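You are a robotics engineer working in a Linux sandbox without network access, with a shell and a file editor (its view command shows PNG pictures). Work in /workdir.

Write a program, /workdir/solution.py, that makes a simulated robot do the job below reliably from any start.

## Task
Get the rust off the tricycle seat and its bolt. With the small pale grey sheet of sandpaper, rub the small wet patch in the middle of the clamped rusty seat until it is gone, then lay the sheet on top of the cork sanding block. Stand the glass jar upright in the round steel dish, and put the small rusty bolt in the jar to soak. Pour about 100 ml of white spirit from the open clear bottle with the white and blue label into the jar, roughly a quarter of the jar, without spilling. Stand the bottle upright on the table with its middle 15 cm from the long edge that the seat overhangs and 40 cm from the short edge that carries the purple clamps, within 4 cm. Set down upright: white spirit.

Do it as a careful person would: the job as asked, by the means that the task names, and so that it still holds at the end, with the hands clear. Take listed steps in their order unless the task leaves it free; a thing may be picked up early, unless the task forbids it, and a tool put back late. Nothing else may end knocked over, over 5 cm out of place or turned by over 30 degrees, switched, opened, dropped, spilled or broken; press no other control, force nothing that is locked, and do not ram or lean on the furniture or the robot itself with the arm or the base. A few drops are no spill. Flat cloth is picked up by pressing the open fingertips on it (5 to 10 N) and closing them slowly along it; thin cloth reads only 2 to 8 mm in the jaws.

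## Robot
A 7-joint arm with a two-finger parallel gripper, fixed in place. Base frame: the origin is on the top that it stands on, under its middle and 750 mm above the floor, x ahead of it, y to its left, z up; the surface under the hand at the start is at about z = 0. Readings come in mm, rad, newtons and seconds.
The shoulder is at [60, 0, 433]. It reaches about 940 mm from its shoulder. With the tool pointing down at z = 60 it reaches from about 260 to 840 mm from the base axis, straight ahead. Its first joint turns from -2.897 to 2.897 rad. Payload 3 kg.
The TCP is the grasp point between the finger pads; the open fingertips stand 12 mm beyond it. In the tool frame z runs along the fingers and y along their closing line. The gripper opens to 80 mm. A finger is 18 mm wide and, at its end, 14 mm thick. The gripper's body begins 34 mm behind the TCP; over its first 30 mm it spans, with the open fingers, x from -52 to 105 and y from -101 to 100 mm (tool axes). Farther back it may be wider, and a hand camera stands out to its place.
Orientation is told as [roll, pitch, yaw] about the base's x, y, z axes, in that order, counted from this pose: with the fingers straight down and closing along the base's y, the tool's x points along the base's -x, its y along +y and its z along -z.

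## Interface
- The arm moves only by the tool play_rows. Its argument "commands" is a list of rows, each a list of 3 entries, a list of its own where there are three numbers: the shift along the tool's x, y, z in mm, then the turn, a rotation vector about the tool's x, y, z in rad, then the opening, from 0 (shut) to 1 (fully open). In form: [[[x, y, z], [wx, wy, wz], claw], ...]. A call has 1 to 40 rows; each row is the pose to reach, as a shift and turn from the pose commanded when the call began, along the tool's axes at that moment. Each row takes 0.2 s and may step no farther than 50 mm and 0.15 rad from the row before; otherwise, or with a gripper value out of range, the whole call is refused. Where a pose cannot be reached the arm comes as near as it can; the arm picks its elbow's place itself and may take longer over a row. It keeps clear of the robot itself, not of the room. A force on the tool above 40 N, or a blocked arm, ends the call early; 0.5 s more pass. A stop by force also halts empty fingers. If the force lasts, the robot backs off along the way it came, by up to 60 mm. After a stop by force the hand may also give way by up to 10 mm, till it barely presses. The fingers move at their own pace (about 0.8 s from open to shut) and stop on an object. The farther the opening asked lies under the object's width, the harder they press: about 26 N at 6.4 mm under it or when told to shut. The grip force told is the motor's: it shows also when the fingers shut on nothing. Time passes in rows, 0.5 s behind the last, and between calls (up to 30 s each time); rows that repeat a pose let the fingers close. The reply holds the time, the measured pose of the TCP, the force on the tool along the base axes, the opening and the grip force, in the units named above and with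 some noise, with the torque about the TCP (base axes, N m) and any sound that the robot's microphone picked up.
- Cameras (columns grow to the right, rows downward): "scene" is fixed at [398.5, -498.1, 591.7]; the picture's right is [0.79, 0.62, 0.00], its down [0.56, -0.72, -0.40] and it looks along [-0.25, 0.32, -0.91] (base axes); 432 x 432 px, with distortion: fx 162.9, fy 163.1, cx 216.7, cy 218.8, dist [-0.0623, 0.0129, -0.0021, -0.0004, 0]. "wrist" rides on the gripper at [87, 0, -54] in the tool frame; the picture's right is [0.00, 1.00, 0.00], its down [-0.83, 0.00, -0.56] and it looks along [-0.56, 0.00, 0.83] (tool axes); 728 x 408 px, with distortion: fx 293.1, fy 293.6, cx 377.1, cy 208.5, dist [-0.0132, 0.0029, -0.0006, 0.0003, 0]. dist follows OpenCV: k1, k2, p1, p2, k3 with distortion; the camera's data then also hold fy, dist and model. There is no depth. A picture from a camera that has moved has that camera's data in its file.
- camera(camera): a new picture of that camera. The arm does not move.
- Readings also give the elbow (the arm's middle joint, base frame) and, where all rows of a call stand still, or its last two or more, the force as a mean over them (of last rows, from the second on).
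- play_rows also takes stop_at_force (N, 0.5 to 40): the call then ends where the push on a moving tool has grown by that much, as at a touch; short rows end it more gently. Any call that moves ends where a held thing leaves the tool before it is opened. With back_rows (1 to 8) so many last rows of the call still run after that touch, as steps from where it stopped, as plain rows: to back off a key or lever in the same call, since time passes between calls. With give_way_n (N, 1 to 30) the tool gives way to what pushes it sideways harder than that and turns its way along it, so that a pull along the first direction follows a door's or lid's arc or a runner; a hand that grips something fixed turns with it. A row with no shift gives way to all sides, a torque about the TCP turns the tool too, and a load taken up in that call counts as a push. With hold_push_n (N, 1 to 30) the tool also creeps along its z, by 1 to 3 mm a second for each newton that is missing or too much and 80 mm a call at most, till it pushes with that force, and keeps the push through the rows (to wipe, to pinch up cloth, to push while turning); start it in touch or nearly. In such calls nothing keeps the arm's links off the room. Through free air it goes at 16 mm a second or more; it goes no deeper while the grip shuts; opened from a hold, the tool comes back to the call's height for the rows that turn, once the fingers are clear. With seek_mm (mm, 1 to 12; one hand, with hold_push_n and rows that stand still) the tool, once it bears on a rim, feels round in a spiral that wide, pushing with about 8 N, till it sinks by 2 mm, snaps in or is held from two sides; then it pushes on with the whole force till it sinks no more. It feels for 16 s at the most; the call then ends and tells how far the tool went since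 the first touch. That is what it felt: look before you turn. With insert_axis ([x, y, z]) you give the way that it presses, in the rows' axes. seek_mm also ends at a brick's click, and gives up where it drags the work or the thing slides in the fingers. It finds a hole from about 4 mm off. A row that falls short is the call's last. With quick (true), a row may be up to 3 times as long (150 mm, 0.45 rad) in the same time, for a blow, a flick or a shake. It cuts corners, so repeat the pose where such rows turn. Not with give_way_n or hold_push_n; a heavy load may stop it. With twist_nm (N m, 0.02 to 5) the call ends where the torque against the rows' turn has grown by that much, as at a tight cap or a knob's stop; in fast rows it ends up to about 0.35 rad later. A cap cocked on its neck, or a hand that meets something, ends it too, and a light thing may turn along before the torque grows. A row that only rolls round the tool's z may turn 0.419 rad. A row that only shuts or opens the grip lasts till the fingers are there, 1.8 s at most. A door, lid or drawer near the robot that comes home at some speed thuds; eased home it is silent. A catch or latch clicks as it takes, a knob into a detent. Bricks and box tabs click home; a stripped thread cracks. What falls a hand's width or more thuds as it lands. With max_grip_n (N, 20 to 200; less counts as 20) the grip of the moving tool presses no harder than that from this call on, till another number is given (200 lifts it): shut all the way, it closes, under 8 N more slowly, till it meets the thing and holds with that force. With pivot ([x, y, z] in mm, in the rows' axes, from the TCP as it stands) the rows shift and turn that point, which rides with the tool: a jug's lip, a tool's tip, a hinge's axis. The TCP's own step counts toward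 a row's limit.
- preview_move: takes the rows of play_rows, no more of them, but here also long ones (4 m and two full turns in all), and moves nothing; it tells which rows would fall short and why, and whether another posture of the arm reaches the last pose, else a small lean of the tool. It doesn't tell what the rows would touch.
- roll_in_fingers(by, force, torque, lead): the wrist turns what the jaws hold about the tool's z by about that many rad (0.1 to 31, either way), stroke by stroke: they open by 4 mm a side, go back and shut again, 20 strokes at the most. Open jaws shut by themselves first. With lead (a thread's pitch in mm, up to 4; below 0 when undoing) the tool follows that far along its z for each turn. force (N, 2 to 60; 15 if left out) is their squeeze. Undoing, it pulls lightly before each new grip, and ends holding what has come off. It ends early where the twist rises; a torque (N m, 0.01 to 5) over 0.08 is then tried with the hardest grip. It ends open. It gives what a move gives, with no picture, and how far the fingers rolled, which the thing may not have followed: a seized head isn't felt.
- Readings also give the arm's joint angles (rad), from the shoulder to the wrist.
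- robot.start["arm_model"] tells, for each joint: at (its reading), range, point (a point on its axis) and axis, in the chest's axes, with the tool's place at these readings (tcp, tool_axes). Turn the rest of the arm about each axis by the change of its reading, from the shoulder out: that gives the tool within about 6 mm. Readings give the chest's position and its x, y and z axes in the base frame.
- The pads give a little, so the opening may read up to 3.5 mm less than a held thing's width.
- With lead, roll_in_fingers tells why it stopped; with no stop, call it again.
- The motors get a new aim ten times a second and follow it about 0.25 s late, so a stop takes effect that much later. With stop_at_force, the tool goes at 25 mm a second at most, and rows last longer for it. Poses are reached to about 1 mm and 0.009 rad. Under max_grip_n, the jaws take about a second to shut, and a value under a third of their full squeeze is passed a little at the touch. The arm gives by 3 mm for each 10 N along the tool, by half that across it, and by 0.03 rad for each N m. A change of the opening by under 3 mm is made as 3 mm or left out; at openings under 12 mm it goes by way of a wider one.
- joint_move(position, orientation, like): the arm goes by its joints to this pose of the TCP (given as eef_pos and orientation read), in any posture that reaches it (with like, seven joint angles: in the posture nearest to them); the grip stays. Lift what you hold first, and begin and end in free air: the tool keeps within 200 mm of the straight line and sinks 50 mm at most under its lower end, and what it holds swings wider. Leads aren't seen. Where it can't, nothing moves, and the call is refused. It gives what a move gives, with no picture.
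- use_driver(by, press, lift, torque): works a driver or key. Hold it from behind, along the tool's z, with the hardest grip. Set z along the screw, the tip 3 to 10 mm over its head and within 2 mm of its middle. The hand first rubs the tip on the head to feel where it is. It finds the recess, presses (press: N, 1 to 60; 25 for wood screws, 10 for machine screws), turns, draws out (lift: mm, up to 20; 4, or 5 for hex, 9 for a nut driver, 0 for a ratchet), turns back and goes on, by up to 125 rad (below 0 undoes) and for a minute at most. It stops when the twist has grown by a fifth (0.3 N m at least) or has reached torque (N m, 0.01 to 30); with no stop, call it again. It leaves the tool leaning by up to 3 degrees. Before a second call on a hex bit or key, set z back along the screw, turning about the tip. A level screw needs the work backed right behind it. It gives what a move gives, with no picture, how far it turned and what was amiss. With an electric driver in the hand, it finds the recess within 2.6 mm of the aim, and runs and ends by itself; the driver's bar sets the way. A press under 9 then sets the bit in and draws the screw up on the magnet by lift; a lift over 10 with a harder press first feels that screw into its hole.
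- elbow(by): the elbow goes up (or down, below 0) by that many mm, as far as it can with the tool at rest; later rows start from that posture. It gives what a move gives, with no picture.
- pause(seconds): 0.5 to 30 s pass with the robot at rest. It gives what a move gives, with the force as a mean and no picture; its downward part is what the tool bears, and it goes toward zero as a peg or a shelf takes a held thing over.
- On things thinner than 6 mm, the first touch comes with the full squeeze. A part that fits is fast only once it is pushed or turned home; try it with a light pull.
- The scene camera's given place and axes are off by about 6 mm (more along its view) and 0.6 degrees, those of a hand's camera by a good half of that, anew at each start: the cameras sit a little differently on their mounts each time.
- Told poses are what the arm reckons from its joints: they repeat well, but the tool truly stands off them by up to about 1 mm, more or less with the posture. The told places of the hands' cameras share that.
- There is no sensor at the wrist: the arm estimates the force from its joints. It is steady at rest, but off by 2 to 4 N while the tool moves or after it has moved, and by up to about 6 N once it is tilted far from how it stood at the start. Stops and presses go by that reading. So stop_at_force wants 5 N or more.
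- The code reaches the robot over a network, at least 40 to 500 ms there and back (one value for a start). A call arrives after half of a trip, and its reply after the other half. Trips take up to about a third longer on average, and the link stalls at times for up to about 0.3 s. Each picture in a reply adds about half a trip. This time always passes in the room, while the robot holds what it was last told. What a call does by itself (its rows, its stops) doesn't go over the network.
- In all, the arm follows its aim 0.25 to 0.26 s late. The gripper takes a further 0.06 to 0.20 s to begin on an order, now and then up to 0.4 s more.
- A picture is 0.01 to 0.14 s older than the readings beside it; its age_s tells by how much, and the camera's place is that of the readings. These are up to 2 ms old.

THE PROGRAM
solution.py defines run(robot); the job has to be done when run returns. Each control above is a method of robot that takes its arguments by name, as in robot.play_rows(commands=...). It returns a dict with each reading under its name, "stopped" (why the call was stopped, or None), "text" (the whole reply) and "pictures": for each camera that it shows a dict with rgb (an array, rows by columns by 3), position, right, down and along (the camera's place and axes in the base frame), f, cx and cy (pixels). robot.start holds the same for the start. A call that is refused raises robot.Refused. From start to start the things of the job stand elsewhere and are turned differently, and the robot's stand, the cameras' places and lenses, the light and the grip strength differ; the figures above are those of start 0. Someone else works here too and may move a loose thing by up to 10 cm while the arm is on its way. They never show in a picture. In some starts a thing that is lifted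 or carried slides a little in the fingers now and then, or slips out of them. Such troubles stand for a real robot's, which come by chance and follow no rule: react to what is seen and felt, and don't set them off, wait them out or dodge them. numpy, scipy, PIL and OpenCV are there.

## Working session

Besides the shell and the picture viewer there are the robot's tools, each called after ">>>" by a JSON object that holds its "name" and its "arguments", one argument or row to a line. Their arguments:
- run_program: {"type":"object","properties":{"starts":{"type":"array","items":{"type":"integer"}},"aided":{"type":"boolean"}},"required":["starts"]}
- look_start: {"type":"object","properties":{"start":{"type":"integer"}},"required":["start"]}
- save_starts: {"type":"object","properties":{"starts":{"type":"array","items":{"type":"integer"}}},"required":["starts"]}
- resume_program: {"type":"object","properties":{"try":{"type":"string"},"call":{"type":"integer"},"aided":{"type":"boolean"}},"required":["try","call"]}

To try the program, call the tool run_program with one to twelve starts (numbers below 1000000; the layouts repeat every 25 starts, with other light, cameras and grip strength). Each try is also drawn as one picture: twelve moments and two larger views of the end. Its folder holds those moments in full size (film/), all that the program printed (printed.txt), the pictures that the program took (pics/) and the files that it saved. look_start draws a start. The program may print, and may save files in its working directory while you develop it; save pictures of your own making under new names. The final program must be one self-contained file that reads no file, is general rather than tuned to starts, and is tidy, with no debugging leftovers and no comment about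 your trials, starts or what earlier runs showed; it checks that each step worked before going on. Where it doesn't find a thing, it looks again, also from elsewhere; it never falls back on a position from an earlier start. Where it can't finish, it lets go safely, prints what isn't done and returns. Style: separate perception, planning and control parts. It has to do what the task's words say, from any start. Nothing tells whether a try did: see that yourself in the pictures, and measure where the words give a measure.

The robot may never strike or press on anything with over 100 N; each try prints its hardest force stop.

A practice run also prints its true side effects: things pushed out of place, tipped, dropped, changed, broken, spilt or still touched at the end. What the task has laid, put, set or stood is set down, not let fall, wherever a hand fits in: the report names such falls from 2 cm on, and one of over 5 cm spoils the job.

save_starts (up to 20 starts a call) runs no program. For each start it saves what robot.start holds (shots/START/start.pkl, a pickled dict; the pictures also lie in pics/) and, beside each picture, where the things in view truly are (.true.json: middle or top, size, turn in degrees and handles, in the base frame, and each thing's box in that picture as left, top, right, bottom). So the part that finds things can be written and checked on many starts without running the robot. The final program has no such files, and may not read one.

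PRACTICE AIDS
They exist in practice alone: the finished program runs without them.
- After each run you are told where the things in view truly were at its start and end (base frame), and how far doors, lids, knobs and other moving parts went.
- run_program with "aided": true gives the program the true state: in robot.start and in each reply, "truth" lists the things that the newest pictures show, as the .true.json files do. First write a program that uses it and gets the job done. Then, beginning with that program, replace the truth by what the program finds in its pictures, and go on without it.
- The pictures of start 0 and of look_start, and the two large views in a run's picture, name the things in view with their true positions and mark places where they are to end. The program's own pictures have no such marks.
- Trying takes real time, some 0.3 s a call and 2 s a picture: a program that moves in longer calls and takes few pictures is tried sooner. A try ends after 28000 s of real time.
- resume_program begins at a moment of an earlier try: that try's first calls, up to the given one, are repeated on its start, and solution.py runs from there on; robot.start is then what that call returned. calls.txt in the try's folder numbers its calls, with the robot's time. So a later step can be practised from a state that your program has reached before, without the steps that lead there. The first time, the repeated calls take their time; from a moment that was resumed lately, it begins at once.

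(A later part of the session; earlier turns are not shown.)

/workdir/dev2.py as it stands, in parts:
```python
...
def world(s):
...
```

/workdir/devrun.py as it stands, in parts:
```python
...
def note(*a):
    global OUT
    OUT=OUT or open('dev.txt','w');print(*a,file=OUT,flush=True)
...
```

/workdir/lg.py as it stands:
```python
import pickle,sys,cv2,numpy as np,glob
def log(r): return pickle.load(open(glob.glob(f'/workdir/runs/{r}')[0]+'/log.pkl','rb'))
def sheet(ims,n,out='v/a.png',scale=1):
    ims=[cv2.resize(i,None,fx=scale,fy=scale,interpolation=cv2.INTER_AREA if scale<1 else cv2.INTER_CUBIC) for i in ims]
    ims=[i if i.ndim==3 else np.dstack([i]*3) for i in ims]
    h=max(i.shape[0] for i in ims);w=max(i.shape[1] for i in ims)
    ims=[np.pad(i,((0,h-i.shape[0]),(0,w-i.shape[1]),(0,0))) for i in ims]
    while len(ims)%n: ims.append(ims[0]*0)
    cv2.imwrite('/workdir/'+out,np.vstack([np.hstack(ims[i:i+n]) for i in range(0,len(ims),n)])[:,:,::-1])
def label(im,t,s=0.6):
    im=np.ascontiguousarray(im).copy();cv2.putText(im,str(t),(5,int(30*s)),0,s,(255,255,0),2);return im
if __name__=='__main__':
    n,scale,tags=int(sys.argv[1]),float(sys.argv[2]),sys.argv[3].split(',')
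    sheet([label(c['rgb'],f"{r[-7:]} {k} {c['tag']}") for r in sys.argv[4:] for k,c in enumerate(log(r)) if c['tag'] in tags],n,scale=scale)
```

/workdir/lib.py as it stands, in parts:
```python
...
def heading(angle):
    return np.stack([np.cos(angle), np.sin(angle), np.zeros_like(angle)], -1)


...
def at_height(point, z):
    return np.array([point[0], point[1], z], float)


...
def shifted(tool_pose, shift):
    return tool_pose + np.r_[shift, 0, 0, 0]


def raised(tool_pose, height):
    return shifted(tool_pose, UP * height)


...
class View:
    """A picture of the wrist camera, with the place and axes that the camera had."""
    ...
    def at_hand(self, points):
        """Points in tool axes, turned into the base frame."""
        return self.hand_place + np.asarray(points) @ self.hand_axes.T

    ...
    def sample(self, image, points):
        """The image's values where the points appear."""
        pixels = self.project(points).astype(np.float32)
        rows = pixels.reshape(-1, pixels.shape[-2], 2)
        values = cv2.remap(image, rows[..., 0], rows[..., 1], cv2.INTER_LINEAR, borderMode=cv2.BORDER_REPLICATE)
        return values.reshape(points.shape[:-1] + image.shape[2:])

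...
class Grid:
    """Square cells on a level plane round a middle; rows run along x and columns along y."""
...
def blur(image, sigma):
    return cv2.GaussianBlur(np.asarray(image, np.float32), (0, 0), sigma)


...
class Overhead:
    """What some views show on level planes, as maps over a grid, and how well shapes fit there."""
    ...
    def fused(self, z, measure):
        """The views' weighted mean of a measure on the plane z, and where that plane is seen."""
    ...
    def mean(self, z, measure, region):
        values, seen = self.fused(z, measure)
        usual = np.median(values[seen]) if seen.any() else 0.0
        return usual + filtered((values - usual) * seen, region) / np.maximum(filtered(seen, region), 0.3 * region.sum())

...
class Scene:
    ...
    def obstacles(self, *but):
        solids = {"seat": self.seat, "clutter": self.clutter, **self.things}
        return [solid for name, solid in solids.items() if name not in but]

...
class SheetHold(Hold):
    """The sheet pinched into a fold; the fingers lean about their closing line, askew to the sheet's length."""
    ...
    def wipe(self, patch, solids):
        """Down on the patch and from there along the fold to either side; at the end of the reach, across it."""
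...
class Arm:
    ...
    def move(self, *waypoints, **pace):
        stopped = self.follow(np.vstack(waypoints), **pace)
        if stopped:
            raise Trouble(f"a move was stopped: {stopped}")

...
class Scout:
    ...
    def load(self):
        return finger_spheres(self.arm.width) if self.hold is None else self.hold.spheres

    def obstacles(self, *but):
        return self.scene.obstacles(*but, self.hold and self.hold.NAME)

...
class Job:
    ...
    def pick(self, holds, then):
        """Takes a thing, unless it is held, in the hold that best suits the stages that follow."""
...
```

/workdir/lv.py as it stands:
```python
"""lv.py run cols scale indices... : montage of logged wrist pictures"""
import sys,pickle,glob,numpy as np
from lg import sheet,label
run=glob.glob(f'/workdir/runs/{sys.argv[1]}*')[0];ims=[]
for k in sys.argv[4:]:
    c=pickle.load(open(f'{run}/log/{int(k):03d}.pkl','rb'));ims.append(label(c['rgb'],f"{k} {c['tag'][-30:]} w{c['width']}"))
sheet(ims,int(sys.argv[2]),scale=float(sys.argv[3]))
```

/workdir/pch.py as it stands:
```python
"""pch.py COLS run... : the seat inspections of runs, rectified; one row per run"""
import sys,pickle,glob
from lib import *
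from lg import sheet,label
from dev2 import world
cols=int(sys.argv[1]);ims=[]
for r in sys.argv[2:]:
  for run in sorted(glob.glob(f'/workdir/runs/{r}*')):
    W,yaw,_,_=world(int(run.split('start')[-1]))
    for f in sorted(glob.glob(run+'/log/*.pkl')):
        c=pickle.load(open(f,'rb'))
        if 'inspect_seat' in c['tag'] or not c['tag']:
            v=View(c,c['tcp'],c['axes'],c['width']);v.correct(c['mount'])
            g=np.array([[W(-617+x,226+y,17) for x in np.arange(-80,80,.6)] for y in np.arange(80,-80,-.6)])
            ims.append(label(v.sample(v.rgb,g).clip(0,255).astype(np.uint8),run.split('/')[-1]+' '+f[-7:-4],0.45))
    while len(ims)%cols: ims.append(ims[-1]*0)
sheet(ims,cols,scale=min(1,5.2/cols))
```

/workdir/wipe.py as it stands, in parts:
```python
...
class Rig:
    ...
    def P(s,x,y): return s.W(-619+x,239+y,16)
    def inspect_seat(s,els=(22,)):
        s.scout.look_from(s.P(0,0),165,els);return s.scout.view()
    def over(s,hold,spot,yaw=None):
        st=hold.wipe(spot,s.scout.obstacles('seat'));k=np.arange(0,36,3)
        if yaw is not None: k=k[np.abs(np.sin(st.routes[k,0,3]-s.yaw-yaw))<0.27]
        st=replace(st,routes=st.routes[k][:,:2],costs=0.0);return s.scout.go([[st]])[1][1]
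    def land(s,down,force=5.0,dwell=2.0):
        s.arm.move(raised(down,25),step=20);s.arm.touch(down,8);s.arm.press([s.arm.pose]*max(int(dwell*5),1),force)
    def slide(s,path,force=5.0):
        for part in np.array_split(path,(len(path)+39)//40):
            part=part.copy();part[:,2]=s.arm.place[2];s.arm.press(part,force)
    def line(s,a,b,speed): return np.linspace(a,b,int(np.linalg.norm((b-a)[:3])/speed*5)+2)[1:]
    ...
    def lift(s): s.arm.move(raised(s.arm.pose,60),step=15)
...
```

>>> {"name": "run_program", "arguments": {
  "starts": [43,68],
  "aided": true
}}

```text
start 43: the program crashed; ended at 74 s after 27 calls; force stops 0; side effects: none; picture: runs/039_start43/film.png
truly, at the start (base frame, mm): sandpaper middle [380.0, 270.0, 1.0], its own corners [[352.0, 307.0, 0.0], [371.0, 225.0, 0.0], [408.0, 233.0, 0.0], [389.0, 315.0, 0.0]], 100% lying open; sanding block middle [608.0, 259.0, 15.0], turned -113.0 degrees; glass jar middle [267.0, 430.0, 50.0], turned 8.0 degrees; steel parts dish middle [187.0, 169.0, 21.0], turned 94.0 degrees; rusty bolt middle [323.0, 208.0, 15.0], turned 168.0 degrees; white spirit bottle middle [533.0, 110.0, 122.0], turned -97.0 degrees; work table top [380.0, -170.0, 0.0], turned -90.0 degrees
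truly, at the end (base frame, mm): sandpaper middle [380.0, 270.0, 1.0], its own corners [[352.0, 307.0, 0.0], [371.0, 225.0, 0.0], [408.0, 233.0, 0.0], [389.0, 315.0, 0.0]], 100% lying open; sanding block middle [608.0, 259.0, 15.0], turned -113.0 degrees; glass jar middle [267.0, 430.0, 50.0], turned 8.0 degrees; steel parts dish middle [187.0, 169.0, 21.0], turned 94.0 degrees; rusty bolt middle [327.0, 228.0, 4.0], turned 167.0 degrees; white spirit bottle middle [525.0, 115.0, 122.0], turned -82.0 degrees; battery pack middle [330.0, -90.0, 28.0], turned -90.0 degrees; cordless drill middle [330.0, -118.0, 146.0], turned -90.0 degrees; work lamp middle [515.0, -98.0, 142.0], turned 88.0 degrees; battery pack middle [515.0, -98.0, 28.0], turned 88.0 degrees; lamp head middle [515.0, -91.0, 218.0], turned to 0.0 degrees (shut -30.0, open 30.0); wing nut middle [455.0, -182.0, 28.0], turned -90.0 degrees; tricycle step plate middle [455.0, -250.0, 14.0], turned -90.0 degrees; grey primer spray can middle [588.0, -205.0, 90.0], turned -80.0 degrees; tricycle seat middle [594.0, 450.0, 8.0], turned -90.0 degrees; grey primer can cap middle [588.0, -205.0, 186.0], turned -80.0 degrees
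truly, parts that move: lamp head turns from -30 (shut) to 30 (open) degrees: 0 at the start, 0 to 0 on the way, 0 at the end; lamp button slides from 0 (shut) to 4 (open) mm: -0 at the start, -0 to -0 on the way, -0 at the end; side clamp release lever turns from 0 (shut) to 12 (open) degrees: -0 at the start, -0 to -0 on the way, -0 at the end; side clamp jaw slides from 0 (shut) to 195 (open) mm: 45.6 at the start, 45.6 to 45.6 on the way, 45.6 at the end; corner clamp release lever turns from 0 (shut) to 12 (open) degrees: -0 at the start, -0 to -0 on the way, -0 at the end; side clamp trigger turns from 0 (shut) to 17 (open) degrees: -0 at the start, -0 to -0 on the way, -0 at the end; cordless drill wire brush turns from 0 (shut) to 360 (open) degrees: 0 at the start, 0 to 0 on the way, 0 at the end
Traceback (most recent call last):
  File "/workdir/wipe.py", line 27, in run
    try: f(robot)
         ~^^^^^^^
  File "solution.py", line 18, in run
    r.sheet(h);ref()
    ~~~~~~~^^^
  File "/workdir/wipe.py", line 24, in sheet
    def sheet(s,hold): return s.job.pick([hold],lambda h:[])
                              ~~~~~~~~~~^^^^^^^^^^^^^^^^^^^^
  File "/workdir/devrun.py", line 29, in g
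    try: r=f(*a,**k)
           ~^^^^^^^^
  File "/workdir/lib.py", line 1844, in pick
    way, (_, near, grasp, lifted) = self.scout.approach(name, ways)
                                    ~~~~~~~~~~~~~~~~~~~^^^^^^^^^^^^
  File "/workdir/lib.py", line 1681, in approach
    way, route = self.go(ways_to(planned))
                 ~~~~~~~^^^^^^^^^^^^^^^^^^
  File "/workdir/lib.py", line 1615, in go
    way, plan = self.planner.choose(self.arm.pose, self.arm.joints, ways)
                ~~~~~~~~~~~~~~~~~~~^^^^^^^^^^^^^^^^^^^^^^^^^^^^^^^^^^^^^^
  File "/workdir/devrun.py", line 29, in g
    try: r=f(*a,**k)
           ~^^^^^^^^
  File "/workdir/lib.py", line 1157, in choose
    raise NoWay("there is no clear way for the arm")
lib.NoWay: there is no clear way for the arm

start 68: the program ran to its end; ended at 250 s after 91 calls; force stops 0; side effects: sandpaper is still touched; something was spilt; picture: runs/039_start68/film.png
truly, at the start (base frame, mm): sandpaper middle [380.0, 270.0, 1.0], its own corners [[352.0, 307.0, 0.0], [371.0, 225.0, 0.0], [408.0, 233.0, 0.0], [389.0, 315.0, 0.0]], 100% lying open; sanding block middle [608.0, 259.0, 15.0], turned -113.0 degrees; glass jar middle [267.0, 430.0, 50.0], turned 8.0 degrees; steel parts dish middle [187.0, 169.0, 21.0], turned 94.0 degrees; rusty bolt middle [323.0, 208.0, 15.0], turned 168.0 degrees; white spirit bottle middle [533.0, 110.0, 122.0], turned -97.0 degrees; work table top [380.0, -170.0, 0.0], turned -90.0 degrees; tricycle seat middle [594.0, 450.0, 8.0], turned -90.0 degrees; side bar clamp middle [467.0, 545.0, -112.0], turned -77.0 degrees
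truly, at the end (base frame, mm): sandpaper middle [376.0, 150.0, 91.0], its own corners [[381.0, 168.0, 82.0], [357.0, 154.0, 70.0], [370.0, 135.0, 76.0], [403.0, 147.0, 90.0]], 40% lying open; sanding block middle [608.0, 259.0, 15.0], turned -113.0 degrees; glass jar middle [267.0, 430.0, 50.0], turned 8.0 degrees; steel parts dish middle [187.0, 169.0, 21.0], turned 94.0 degrees; rusty bolt middle [320.0, 189.0, 4.0], turned 170.0 degrees; white spirit bottle middle [536.0, 109.0, 122.0], turned -97.0 degrees; battery pack middle [330.0, -90.0, 28.0], turned -90.0 degrees; cordless drill middle [330.0, -118.0, 146.0], turned -90.0 degrees; work lamp middle [515.0, -98.0, 142.0], turned 88.0 degrees; battery pack middle [515.0, -98.0, 28.0], turned 88.0 degrees; lamp head middle [515.0, -91.0, 218.0], turned to 0.0 degrees (shut -30.0, open 30.0); wing nut middle [455.0, -182.0, 28.0], turned -90.0 degrees; tricycle seat middle [594.0, 450.0, 8.0], turned -90.0 degrees; grey primer spray can middle [588.0, -205.0, 90.0], turned -80.0 degrees; tricycle step plate middle [455.0, -250.0, 14.0], turned -90.0 degrees; grey primer can cap middle [588.0, -205.0, 186.0], turned -80.0 degrees
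truly, parts that move: lamp head turns from -30 (shut) to 30 (open) degrees: 0 at the start, 0 to 0 on the way, 0 at the end; lamp button slides from 0 (shut) to 4 (open) mm: -0 at the start, -0 to -0 on the way, -0 at the end; side clamp release lever turns from 0 (shut) to 12 (open) degrees: -0 at the start, -0 to -0 on the way, -0 at the end; side clamp jaw slides from 0 (shut) to 195 (open) mm: 45.6 at the start, 45.6 to 45.6 on the way, 45.6 at the end; corner clamp release lever turns from 0 (shut) to 12 (open) degrees: -0 at the start, -0 to -0 on the way, -0 at the end; corner clamp jaw slides from 0 (shut) to 195 (open) mm: 45.6 at the start, 45.6 to 45.6 on the way, 45.6 at the end; corner clamp trigger turns from 0 (shut) to 17 (open) degrees: -0 at the start, -0 to -0 on the way, -0 at the end; side clamp trigger turns from 0 (shut) to 17 (open) degrees: -0 at the start, -0 to -0 on the way, -0 at the end
```

```bash
cd /workdir; export OMP_NUM_THREADS=1 OPENBLAS_NUM_THREADS=1; cat runs/039*/dev.txt | cut -c1-150 | grep -v '^  File\|^    ' ; ls runs/039_start68/log | wc -l; python lv.py 039_start68 4 0.5 4 5 6 8 10 12 14 13 15 7 9 11
```

```text
  plan approach way0 J mark 1.17 lean 90 8s
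held bottle w 68.8 grip 36.9 t 24.2
  plan go way0  mark -0.29 lean 90 1s
#0 gauge [665.0, 0.42] [16.  -2.   9.4] [ 0.4 -3. ] w 68.8 tilt 70.0 true (array([23.2,  1.1,  4.6]), 70)
  touch -4.7 w 68.8
  choose raised NoWay('there is no clear way for the arm') in pick/approach/go
  pick raised NoWay('there is no clear way for the arm') in 
Traceback (most recent call last):
lib.NoWay: there is no clear way for the arm

  plan approach way0 J mark 1.18 lean 90 8s
held bottle w 71.1 grip 20.7 t 23.8
  plan go way0  mark -0.29 lean 90 1s
#3 gauge [142.5, 0.61] [18.7  0.5  3.3] [-0.2 -0.3] w 71.1 tilt 86.0 true (array([21.2, -0.2,  4.8]), 86)
  touch -1.7 w 71.1
  plan approach way0  mark 0.14 lean 0 0s
  touch 1.6 w 50.2
held sheet w 2.3 grip 21.8 t 108.4
  touch 1.9 w 2.3
  touch 2.0 w 2.3
  touch 2.0 w 2.3
  touch 2.6 w 2.3
  touch 1.7 w 2.3
16
```

View /workdir/v/a.png

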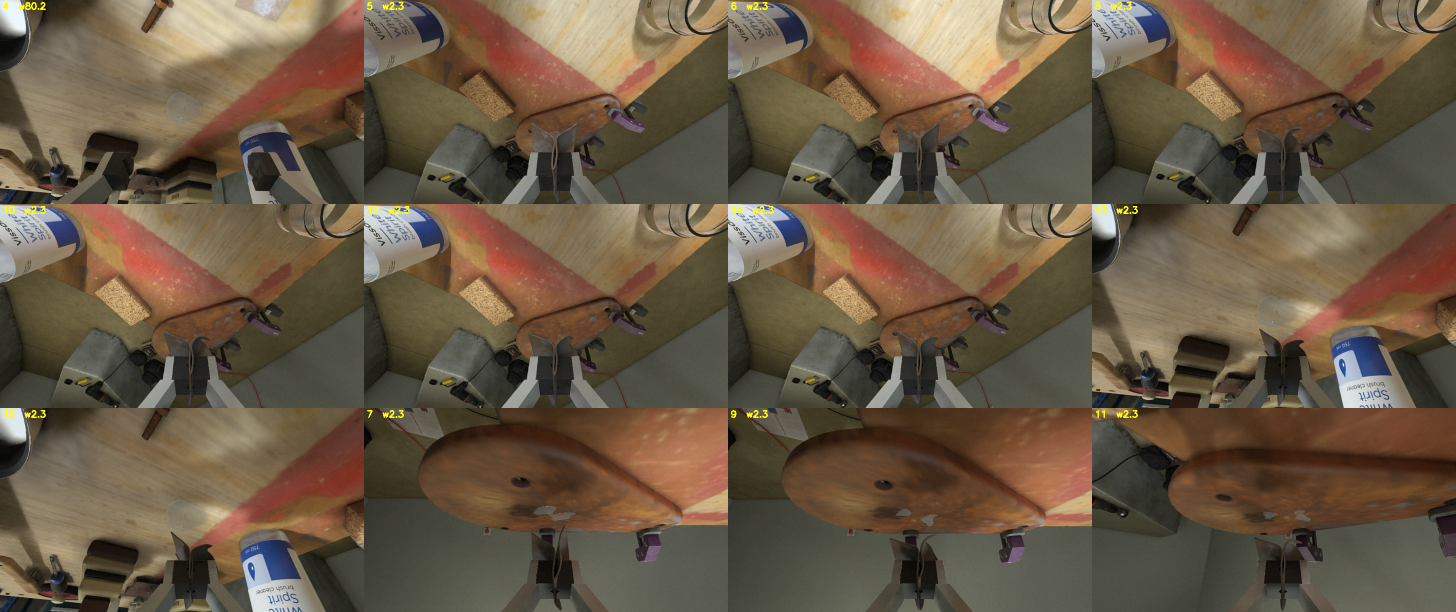

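```bash
cd /workdir; export OMP_NUM_THREADS=1 OPENBLAS_NUM_THREADS=1; python - <<'E'
import pickle
from lib import *
from lg import sheet,label
L=lambda k:pickle.load(open(f'runs/039_start68/log/{k:03d}.pkl','rb'))
ims=[]
for k in (5,6,8,10,12,14):
    c=L(k);ims.append(label(cv2.resize((c['rgb'][245:385,315:455].astype(float)*1.6).clip(0,255).astype(np.uint8),(280,280),interpolation=cv2.INTER_CUBIC),str(k)))
for k in (4,13,15):
    c=L(k);v=View(c,c['tcp'],c['axes'],c['width'])
    g=np.array([[[400+x,110+y,0] for x in np.arange(-56,56,.4)] for y in np.arange(56,-56,-.4)])[:280,:280]
    ims.append(label(v.sample(v.rgb,g).clip(0,255).astype(np.uint8),str(k)))
from dev2 import world
W=world(18)[0]
for k in (7,9,11):
    c=L(k);v=View(c,c['tcp'],c['axes'],c['width'])
    g=np.array([[W(-617+x,236+y,17) for x in np.arange(-56,56,.4)] for y in np.arange(56,-56,-.4)])[:280,:280]
    ims.append(label(v.sample(v.rgb,g).clip(0,255).astype(np.uint8),str(k)))
sheet(ims,6,scale=0.85)
E
```

```text
(no output)
```

View /workdir/v/a.png

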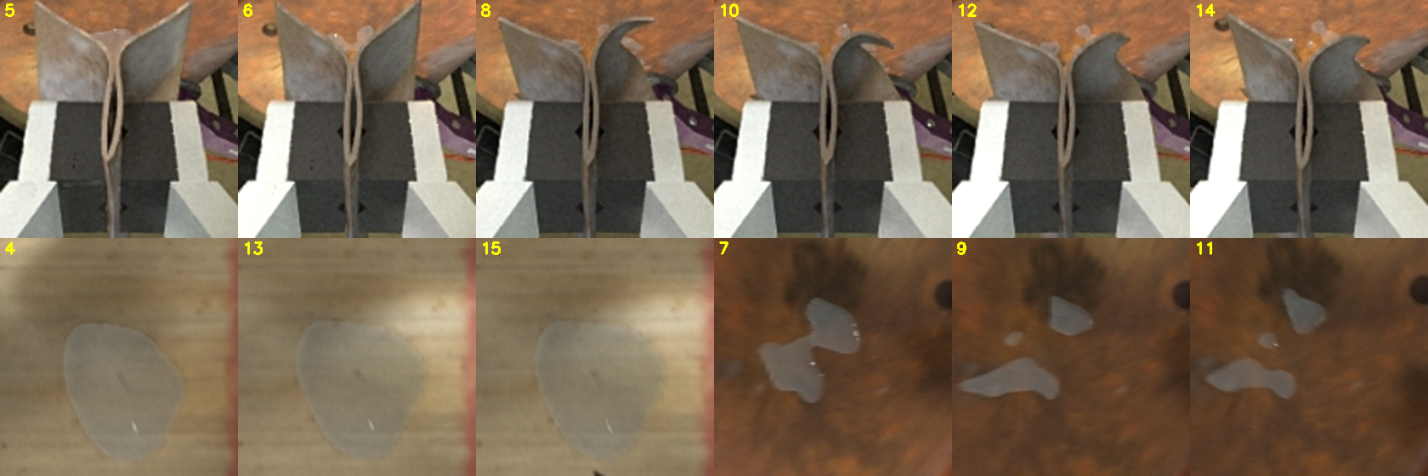

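```bash
cd /workdir; export OMP_NUM_THREADS=1 OPENBLAS_NUM_THREADS=1; python - <<'E'
import pickle
from lib import *
L=lambda k:pickle.load(open(f'runs/039_start68/log/{k:03d}.pkl','rb'))
for k in (5,6,8,10,12,14):
    im=L(k)['rgb'][245:385,315:455].astype(float).mean(2)
    pad=np.median(im[65:100,38:55]);fin=np.median(im[65:100,104:112]);edge=np.sort(im[62:92,58:76].ravel())[-90:].mean();wing=np.median(im[35:55,35:55]);low=np.sort(im[100:135,60:74].ravel())[-90:].mean()
    print(k,round(pad,1),round(fin,1),'edge',round(edge/pad,3),'low edge',round(low/pad,3),'wing',round(wing/pad,3))
E
for r in 017 021 024; do ls runs/${r}_start18 | tr '\n' ' '; echo; done; cat strip.py | head -30
```

```text
5 38.7 118.0 edge 2.555 low edge 1.74 wing 2.293
6 43.0 131.0 edge 1.925 low edge 1.395 wing 1.729
8 38.7 114.3 edge 1.824 low edge 1.404 wing 1.655
10 39.7 116.0 edge 1.777 low edge 1.363 wing 1.689
12 41.7 121.3 edge 1.814 low edge 1.309 wing 1.64
14 43.3 125.7 edge 1.79 low edge 1.296 wing 1.708
calls.txt film film.png pics printed.txt solution.py 
calls.txt film film.png pics printed.txt solution.py 
calls.txt film film.png pics printed.txt solution.py 
import sys,glob
from geo import *
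from tab2 import *
run,s,n=sys.argv[1],int(sys.argv[2]),int(sys.argv[3])
o,R,_,_=frame(truth(s%25))
fs=sorted(glob.glob(f'runs/{run}*/pics/*wrist.png'))[-n:]
ims=[]
for f in fs:
    im=ortho(load(f),o,R,(-680,-550),(150,325),16,0.6).astype(float)
    im=np.clip(im*170/np.median(im[...,0]),0,255).astype(np.uint8);cv2.putText(im,f[-13:-10],(3,14),0,0.45,(255,255,0),1);ims.append(im)
while len(ims)%7: ims.append(ims[0]*0)
cv2.imwrite('v/a.png',np.vstack([np.hstack(ims[k:k+7]) for k in range(0,len(ims),7)])[:,:,::-1])
```

```bash
cd /workdir; export OMP_NUM_THREADS=1 OPENBLAS_NUM_THREADS=1
cat >> wipe.py <<'E'
def wet_map(r,view):
    o=Overhead([view],Grid(r.P(0,0),60,1.0));look=blur(o.fused(SEAT_TOP+1,wet_look)[0],1.2);rad=np.linalg.norm(o.grid.xy-r.P(0,0)[:2],axis=2)
    look=look-np.median(look[(rad>28)&(rad<40)])
    if not hasattr(r,'level'): r.level=np.median(look[rad<10])
    cells=ndimage.binary_opening((look>0.55*r.level)&(rad<32),np.ones((3,3)));lab,n=ndimage.label(cells)
    if not n: return 0,r.P(0,0)
    big=lab==1+np.bincount(lab.ravel())[1:].argmax();note('area',cells.sum(),'big',big.sum());return cells.sum(),at_height(o.grid.xy[big].mean(0),16)
E
cat > solution.py <<'E'
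import sys;sys.path.insert(0,"/workdir")
from wipe import *
@guarded
def run(robot):
    r=Rig(robot);arm=r.arm;V=S//25;h=SheetHold((0,-35,-50,0,0,20)[V]*DEG)
    _,spot=wet_map(r,r.inspect_seat())
    r.job.pick([h],lambda h:[h.wipe(spot,r.scout.obstacles('sheet','seat'))])
    for k in range(6):
        down=r.over(h,spot);r.land(down,5,2)
        if k==0:
            t=np.linspace(0,4*np.pi,60);r.slide(np.array([shifted(down,heading(a)*10*min(1,a/2,(4*np.pi-a)/2)) for a in t]))
        sign=(1,-1)[k%2]
        if V==3:
            arm.move(raised(arm.pose,22),step=0.3);r.lift()
        elif V==4:
            r.slide(r.line(down,shifted(down,heading(down[3]+np.pi/2)*sign*54),5));r.lift()
        else:
            r.slide(r.line(down,shifted(down,heading(down[3])*sign*54),5));r.lift()
        _,spot=wet_map(r,r.inspect_seat())
E
```

```text
(no output)
```

>>> {"name": "run_program", "arguments": {
  "starts": [18,43,68,93,118],
  "aided": true
}}

```text
start 18: the program ran to its end; ended at 203 s after 66 calls; force stops 0; side effects: sandpaper is still touched; picture: runs/040_start18/film.png
truly, at the start (base frame, mm): sandpaper middle [380.0, 270.0, 1.0], its own corners [[352.0, 307.0, 0.0], [371.0, 225.0, 0.0], [408.0, 233.0, 0.0], [389.0, 315.0, 0.0]], 100% lying open; sanding block middle [608.0, 259.0, 15.0], turned -113.0 degrees; glass jar middle [267.0, 430.0, 50.0], turned 8.0 degrees; steel parts dish middle [187.0, 169.0, 21.0], turned 94.0 degrees; rusty bolt middle [323.0, 208.0, 15.0], turned 168.0 degrees; white spirit bottle middle [533.0, 110.0, 122.0], turned -97.0 degrees
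truly, at the end (base frame, mm): sandpaper middle [620.0, 406.0, 70.0], its own corners [[603.0, 396.0, 48.0], [636.0, 399.0, 49.0], [636.0, 430.0, 70.0], [603.0, 428.0, 69.0]], 46% lying open; sanding block middle [608.0, 259.0, 15.0], turned -113.0 degrees; glass jar middle [267.0, 430.0, 50.0], turned 8.0 degrees; steel parts dish middle [187.0, 169.0, 21.0], turned 94.0 degrees; white spirit bottle middle [533.0, 110.0, 122.0], turned -97.0 degrees; tricycle seat middle [594.0, 450.0, 8.0], turned -90.0 degrees; corner bar clamp middle [631.0, 551.0, -112.0], turned -88.0 degrees; corner clamp release lever middle [629.0, 589.0, -40.0], turned to -0.0 degrees (shut 0.0, open 12.0); side bar clamp middle [467.0, 545.0, -112.0], turned -77.0 degrees; corner clamp jaw middle [629.0, 584.0, -72.0], slid to 45.6 (shut 0.0, open 195.0); side clamp release lever middle [458.0, 583.0, -40.0], turned to -0.0 degrees (shut 0.0, open 12.0); side clamp jaw middle [459.0, 577.0, -72.0], slid to 45.6 (shut 0.0, open 195.0); corner clamp trigger middle [627.0, 638.0, -93.0], turned to -0.0 degrees (shut 0.0, open 17.0); side clamp trigger middle [447.0, 630.0, -93.0], turned to -0.0 degrees (shut 0.0, open 17.0)
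truly, parts that move: corner clamp release lever turns from 0 (shut) to 12 (open) degrees: -0 at the start, -0 to -0 on the way, -0 at the end; corner clamp jaw slides from 0 (shut) to 195 (open) mm: 45.6 at the start, 45.6 to 45.6 on the way, 45.6 at the end; side clamp release lever turns from 0 (shut) to 12 (open) degrees: -0 at the start, -0 to -0 on the way, -0 at the end; corner clamp trigger turns from 0 (shut) to 17 (open) degrees: -0 at the start, -0 to -0 on the way, -0 at the end; side clamp jaw slides from 0 (shut) to 195 (open) mm: 45.6 at the start, 45.6 to 45.6 on the way, 45.6 at the end; side clamp trigger turns from 0 (shut) to 17 (open) degrees: -0 at the start, -0 to -0 on the way, -0 at the end

start 43: the program ran to its end; ended at 265 s after 64 calls; force stops 0; side effects: sandpaper is still touched; picture: runs/040_start43/film.png
truly, at the start (base frame, mm): sandpaper middle [380.0, 270.0, 1.0], its own corners [[352.0, 307.0, 0.0], [371.0, 225.0, 0.0], [408.0, 233.0, 0.0], [389.0, 315.0, 0.0]], 100% lying open; sanding block middle [608.0, 259.0, 15.0], turned -113.0 degrees; glass jar middle [267.0, 430.0, 50.0], turned 8.0 degrees; steel parts dish middle [187.0, 169.0, 21.0], turned 94.0 degrees; rusty bolt middle [323.0, 208.0, 15.0], turned 168.0 degrees; white spirit bottle middle [533.0, 110.0, 122.0], turned -97.0 degrees; work table top [380.0, -170.0, 0.0], turned -90.0 degrees
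truly, at the end (base frame, mm): sandpaper middle [636.0, 416.0, 74.0], its own corners [[611.0, 408.0, 52.0], [655.0, 429.0, 55.0], [657.0, 428.0, 89.0], [607.0, 409.0, 89.0]], 24% lying open; sanding block middle [608.0, 259.0, 15.0], turned -113.0 degrees; glass jar middle [267.0, 430.0, 50.0], turned 8.0 degrees; steel parts dish middle [187.0, 169.0, 21.0], turned 94.0 degrees; white spirit bottle middle [533.0, 110.0, 122.0], turned -97.0 degrees; work table top [380.0, -170.0, 0.0], turned -90.0 degrees; tricycle seat middle [594.0, 450.0, 8.0], turned -90.0 degrees; corner bar clamp middle [631.0, 551.0, -112.0], turned -88.0 degrees; corner clamp release lever middle [629.0, 589.0, -40.0], turned to -0.0 degrees (shut 0.0, open 12.0); corner clamp jaw middle [629.0, 584.0, -72.0], slid to 45.6 (shut 0.0, open 195.0); side bar clamp middle [467.0, 545.0, -112.0], turned -77.0 degrees; side clamp release lever middle [458.0, 583.0, -40.0], turned to -0.0 degrees (shut 0.0, open 12.0); corner clamp trigger middle [627.0, 638.0, -93.0], turned to -0.0 degrees (shut 0.0, open 17.0); side clamp jaw middle [459.0, 577.0, -72.0], slid to 45.6 (shut 0.0, open 195.0); side clamp trigger middle [447.0, 630.0, -93.0], turned to -0.0 degrees (shut 0.0, open 17.0)
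truly, parts that move: corner clamp release lever turns from 0 (shut) to 12 (open) degrees: -0 at the start, -0 to -0 on the way, -0 at the end; corner clamp jaw slides from 0 (shut) to 195 (open) mm: 45.6 at the start, 45.6 to 45.6 on the way, 45.6 at the end; side clamp release lever turns from 0 (shut) to 12 (open) degrees: -0 at the start, -0 to -0 on the way, -0 at the end; side clamp jaw slides from 0 (shut) to 195 (open) mm: 45.6 at the start, 45.6 to 45.6 on the way, 45.6 at the end; corner clamp trigger turns from 0 (shut) to 17 (open) degrees: -0 at the start, -0 to -0 on the way, -0 at the end; side clamp trigger turns from 0 (shut) to 17 (open) degrees: -0 at the start, -0 to -0 on the way, -0 at the end

start 68: the program ran to its end; ended at 283 s after 75 calls; force stops 0; side effects: sandpaper is still touched; picture: runs/040_start68/film.png
truly, at the start (base frame, mm): sandpaper middle [380.0, 270.0, 1.0], its own corners [[352.0, 307.0, 0.0], [371.0, 225.0, 0.0], [408.0, 233.0, 0.0], [389.0, 315.0, 0.0]], 100% lying open; sanding block middle [608.0, 259.0, 15.0], turned -113.0 degrees; glass jar middle [267.0, 430.0, 50.0], turned 8.0 degrees; steel parts dish middle [187.0, 169.0, 21.0], turned 94.0 degrees; rusty bolt middle [323.0, 208.0, 15.0], turned 168.0 degrees; white spirit bottle middle [533.0, 110.0, 122.0], turned -97.0 degrees; work table top [380.0, -170.0, 0.0], turned -90.0 degrees; tricycle seat middle [594.0, 450.0, 8.0], turned -90.0 degrees; side bar clamp middle [467.0, 545.0, -112.0], turned -77.0 degrees
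truly, at the end (base frame, mm): sandpaper middle [634.0, 418.0, 75.0], its own corners [[607.0, 411.0, 78.0], [651.0, 435.0, 54.0], [652.0, 433.0, 92.0], [617.0, 412.0, 93.0]], 21% lying open; sanding block middle [608.0, 259.0, 15.0], turned -113.0 degrees; glass jar middle [267.0, 430.0, 50.0], turned 8.0 degrees; steel parts dish middle [187.0, 169.0, 21.0], turned 94.0 degrees; white spirit bottle middle [533.0, 110.0, 122.0], turned -97.0 degrees; work table top [380.0, -170.0, 0.0], turned -90.0 degrees; tricycle seat middle [594.0, 450.0, 8.0], turned -90.0 degrees; corner bar clamp middle [631.0, 551.0, -112.0], turned -88.0 degrees; corner clamp release lever middle [629.0, 589.0, -40.0], turned to -0.0 degrees (shut 0.0, open 12.0); corner clamp jaw middle [629.0, 584.0, -72.0], slid to 45.6 (shut 0.0, open 195.0); side bar clamp middle [467.0, 545.0, -112.0], turned -77.0 degrees; side clamp release lever middle [458.0, 583.0, -40.0], turned to -0.0 degrees (shut 0.0, open 12.0); corner clamp trigger middle [627.0, 638.0, -93.0], turned to -0.0 degrees (shut 0.0, open 17.0); side clamp jaw middle [459.0, 577.0, -72.0], slid to 45.6 (shut 0.0, open 195.0)
truly, parts that move: corner clamp release lever turns from 0 (shut) to 12 (open) degrees: -0 at the start, -0 to -0 on the way, -0 at the end; corner clamp jaw slides from 0 (shut) to 195 (open) mm: 45.6 at the start, 45.6 to 45.6 on the way, 45.6 at the end; side clamp release lever turns from 0 (shut) to 12 (open) degrees: -0 at the start, -0 to -0 on the way, -0 at the end; corner clamp trigger turns from 0 (shut) to 17 (open) degrees: -0 at the start, -0 to -0 on the way, -0 at the end; side clamp jaw slides from 0 (shut) to 195 (open) mm: 45.6 at the start, 45.6 to 45.6 on the way, 45.6 at the end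; side clamp trigger turns from 0 (shut) to 17 (open) degrees: -0 at the start, -0 to -0 on the way, -0 at the end; lamp head turns from -30 (shut) to 30 (open) degrees: 0 at the start, 0 to 0 on the way, 0 at the end

start 93: the program ran to its end; ended at 229 s after 66 calls; force stops 0; side effects: sandpaper is still touched; picture: runs/040_start93/film.png
truly, at the start (base frame, mm): sandpaper middle [380.0, 270.0, 1.0], its own corners [[352.0, 307.0, 0.0], [371.0, 225.0, 0.0], [408.0, 233.0, 0.0], [389.0, 315.0, 0.0]], 100% lying open; sanding block middle [608.0, 259.0, 15.0], turned -113.0 degrees; glass jar middle [267.0, 430.0, 50.0], turned 8.0 degrees; steel parts dish middle [187.0, 169.0, 21.0], turned 94.0 degrees; rusty bolt middle [323.0, 208.0, 15.0], turned 168.0 degrees; white spirit bottle middle [533.0, 110.0, 122.0], turned -97.0 degrees; work table top [380.0, -170.0, 0.0], turned -90.0 degrees; cordless drill gear slider middle [330.0, -108.0, 238.0], slid to 0.0 (shut 0.0, open 14.0); lamp head middle [515.0, -91.0, 218.0], turned to 0.0 degrees (shut -30.0, open 30.0); lamp button middle [516.0, -74.0, 145.0], slid to -0.0 (shut 0.0, open 4.0); cordless drill middle [330.0, -118.0, 146.0], turned -90.0 degrees; work lamp middle [515.0, -98.0, 142.0], turned 88.0 degrees; grey primer can cap middle [588.0, -205.0, 186.0], turned -80.0 degrees; cordless drill wire brush middle [330.0, -263.0, 202.0], turned to 0.0 degrees (shut 0.0, open 360.0)
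truly, at the end (base frame, mm): sandpaper middle [615.0, 411.0, 63.0], its own corners [[593.0, 407.0, 33.0], [637.0, 398.0, 51.0], [642.0, 420.0, 76.0], [594.0, 439.0, 53.0]], 56% lying open; sanding block middle [608.0, 259.0, 15.0], turned -113.0 degrees; glass jar middle [267.0, 430.0, 50.0], turned 8.0 degrees; steel parts dish middle [187.0, 169.0, 21.0], turned 94.0 degrees; white spirit bottle middle [533.0, 110.0, 122.0], turned -97.0 degrees; work table top [380.0, -170.0, 0.0], turned -90.0 degrees; tricycle seat middle [594.0, 450.0, 8.0], turned -90.0 degrees; corner bar clamp middle [631.0, 551.0, -112.0], turned -88.0 degrees; corner clamp release lever middle [629.0, 589.0, -40.0], turned to -0.0 degrees (shut 0.0, open 12.0); side bar clamp middle [467.0, 545.0, -112.0], turned -77.0 degrees; corner clamp jaw middle [629.0, 584.0, -72.0], slid to 45.6 (shut 0.0, open 195.0); side clamp release lever middle [458.0, 583.0, -40.0], turned to -0.0 degrees (shut 0.0, open 12.0); side clamp jaw middle [459.0, 577.0, -72.0], slid to 45.6 (shut 0.0, open 195.0); corner clamp trigger middle [627.0, 638.0, -93.0], turned to -0.0 degrees (shut 0.0, open 17.0); side clamp trigger middle [447.0, 630.0, -93.0], turned to -0.0 degrees (shut 0.0, open 17.0)
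truly, parts that move: cordless drill gear slider slides from 0 (shut) to 14 (open) mm: 0 at the start, 0 to 0 on the way, 0 at the end; lamp head turns from -30 (shut) to 30 (open) degrees: 0 at the start, 0 to 0 on the way, 0 at the end; lamp button slides from 0 (shut) to 4 (open) mm: -0 at the start, -0 to -0 on the way, -0 at the end; cordless drill wire brush turns from 0 (shut) to 360 (open) degrees: 0 at the start, 0 to 0 on the way, 0 at the end; corner clamp release lever turns from 0 (shut) to 12 (open) degrees: -0 at the start, -0 to -0 on the way, -0 at the end; corner clamp jaw slides from 0 (shut) to 195 (open) mm: 45.6 at the start, 45.6 to 45.6 on the way, 45.6 at the end; side clamp release lever turns from 0 (shut) to 12 (open) degrees: -0 at the start, -0 to -0 on the way, -0 at the end; side clamp jaw slides from 0 (shut) to 195 (open) mm: 45.6 at the start, 45.6 to 45.6 on the way, 45.6 at the end

start 118: the program ran to its end; ended at 211 s after 66 calls; force stops 0; side effects: sandpaper is still touched; picture: runs/040_start118/film.png
truly, at the start (base frame, mm): sandpaper middle [380.0, 270.0, 1.0], its own corners [[352.0, 307.0, 0.0], [371.0, 225.0, 0.0], [408.0, 233.0, 0.0], [389.0, 315.0, 0.0]], 100% lying open; sanding block middle [608.0, 259.0, 15.0], turned -113.0 degrees; glass jar middle [267.0, 430.0, 50.0], turned 8.0 degrees; steel parts dish middle [187.0, 169.0, 21.0], turned 94.0 degrees; rusty bolt middle [323.0, 208.0, 15.0], turned 168.0 degrees; white spirit bottle middle [533.0, 110.0, 122.0], turned -97.0 degrees; side bar clamp middle [467.0, 545.0, -112.0], turned -77.0 degrees
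truly, at the end (base frame, mm): sandpaper middle [641.0, 411.0, 70.0], its own corners [[632.0, 395.0, 46.0], [661.0, 413.0, 50.0], [645.0, 440.0, 72.0], [615.0, 420.0, 69.0]], 46% lying open; sanding block middle [608.0, 259.0, 15.0], turned -113.0 degrees; glass jar middle [267.0, 430.0, 50.0], turned 8.0 degrees; steel parts dish middle [187.0, 169.0, 21.0], turned 94.0 degrees; white spirit bottle middle [533.0, 110.0, 122.0], turned -97.0 degrees; tricycle seat middle [594.0, 450.0, 8.0], turned -90.0 degrees; corner bar clamp middle [631.0, 551.0, -112.0], turned -88.0 degrees; corner clamp release lever middle [629.0, 589.0, -40.0], turned to -0.0 degrees (shut 0.0, open 12.0); corner clamp jaw middle [629.0, 584.0, -72.0], slid to 45.6 (shut 0.0, open 195.0); side bar clamp middle [467.0, 545.0, -112.0], turned -77.0 degrees; side clamp release lever middle [458.0, 583.0, -40.0], turned to -0.0 degrees (shut 0.0, open 12.0); corner clamp trigger middle [627.0, 638.0, -93.0], turned to -0.0 degrees (shut 0.0, open 17.0); side clamp jaw middle [459.0, 577.0, -72.0], slid to 45.6 (shut 0.0, open 195.0); side clamp trigger middle [447.0, 630.0, -93.0], turned to -0.0 degrees (shut 0.0, open 17.0)
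truly, parts that move: corner clamp release lever turns from 0 (shut) to 12 (open) degrees: -0 at the start, -0 to -0 on the way, -0 at the end; corner clamp jaw slides from 0 (shut) to 195 (open) mm: 45.6 at the start, 45.6 to 45.6 on the way, 45.6 at the end; side clamp release lever turns from 0 (shut) to 12 (open) degrees: -0 at the start, -0 to -0 on the way, -0 at the end; corner clamp trigger turns from 0 (shut) to 17 (open) degrees: -0 at the start, -0 to -0 on the way, -0 at the end; side clamp jaw slides from 0 (shut) to 195 (open) mm: 45.6 at the start, 45.6 to 45.6 on the way, 45.6 at the end; side clamp trigger turns from 0 (shut) to 17 (open) degrees: -0 at the start, -0 to -0 on the way, -0 at the end; lamp head turns from -30 (shut) to 30 (open) degrees: 0 at the start, 0 to 0 on the way, 0 at the end
```

```bash
cd /workdir; export OMP_NUM_THREADS=1 OPENBLAS_NUM_THREADS=1; for s in 18 43 68 93 118; do grep area runs/040_start$s/dev.txt | awk '{printf $2" "}'; echo; done; python pch.py 7 040_start18 040_start43 040_start68 040_start93 040_start118
```

```text
1107 651 529 697 677 659 650 
1047 550 853 986 781 1206 589 
1208 563 669 842 881 883 808 
1044 559 586 708 828 808 746 
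1043 507 600 638 751 826 846 
```

View /workdir/v/a.png

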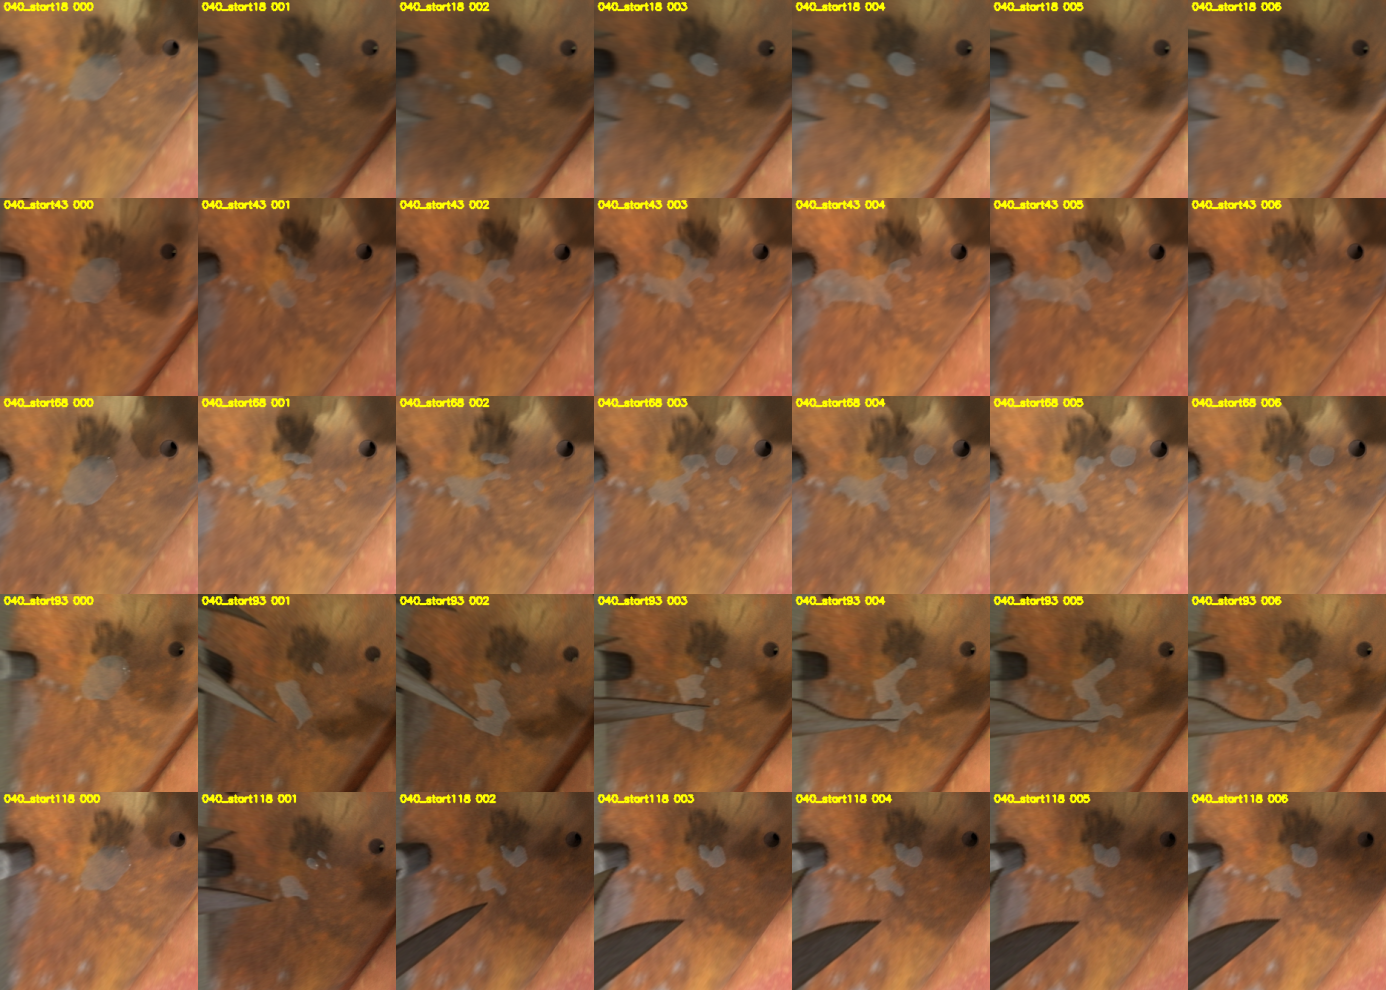

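```bash
cd /workdir; export OMP_NUM_THREADS=1 OPENBLAS_NUM_THREADS=1; grep held runs/040*/dev.txt; python - <<'E'
import pickle
from lib import *
from lg import sheet,label
ims=[]
for s in (18,93,118):
  L=lambda k:pickle.load(open(f'runs/040_start{s}/log/{k:03d}.pkl','rb'));o=[]
  for k in range(1,7):
    c=L(k);v=View(c,c['tcp'],c['axes'],c['width']);g=np.array([[[x,y,z] for y in np.arange(-16,16,.2)] for x,z in [(10,z) for z in np.arange(24,-8,-.2)]]);im=v.sample(v.rgb,v.at_hand(g))
    ims.append(label((im*2).clip(0,255).astype(np.uint8),f'{s} {k}',0.4));m=im.mean(2)
    o.append(round(np.sort(m[70:110,65:95].ravel())[-200:].mean()/np.median(np.r_[m[70:110,30:55],m[70:110,105:130]]),3))
  print(s,np.array(o))
sheet(ims,6,scale=1)
E
```

```text
runs/040_start118/dev.txt:held sheet w 2.1 grip 38.1 t 34.9
runs/040_start18/dev.txt:held sheet w 2.3 grip 25.7 t 33.8
runs/040_start43/dev.txt:held sheet w 1.9 grip 40.0 t 29.9
runs/040_start68/dev.txt:held sheet w 2.3 grip 4.7 t 27.5
runs/040_start93/dev.txt:held sheet w 1.9 grip 34.2 t 30.9
18 [2.089 2.731 2.833 2.359 2.267 2.32 ]
93 [3.23  3.211 3.402 2.91  2.897 2.916]
118 [3.03  2.598 2.416 2.535 2.657 2.443]
```

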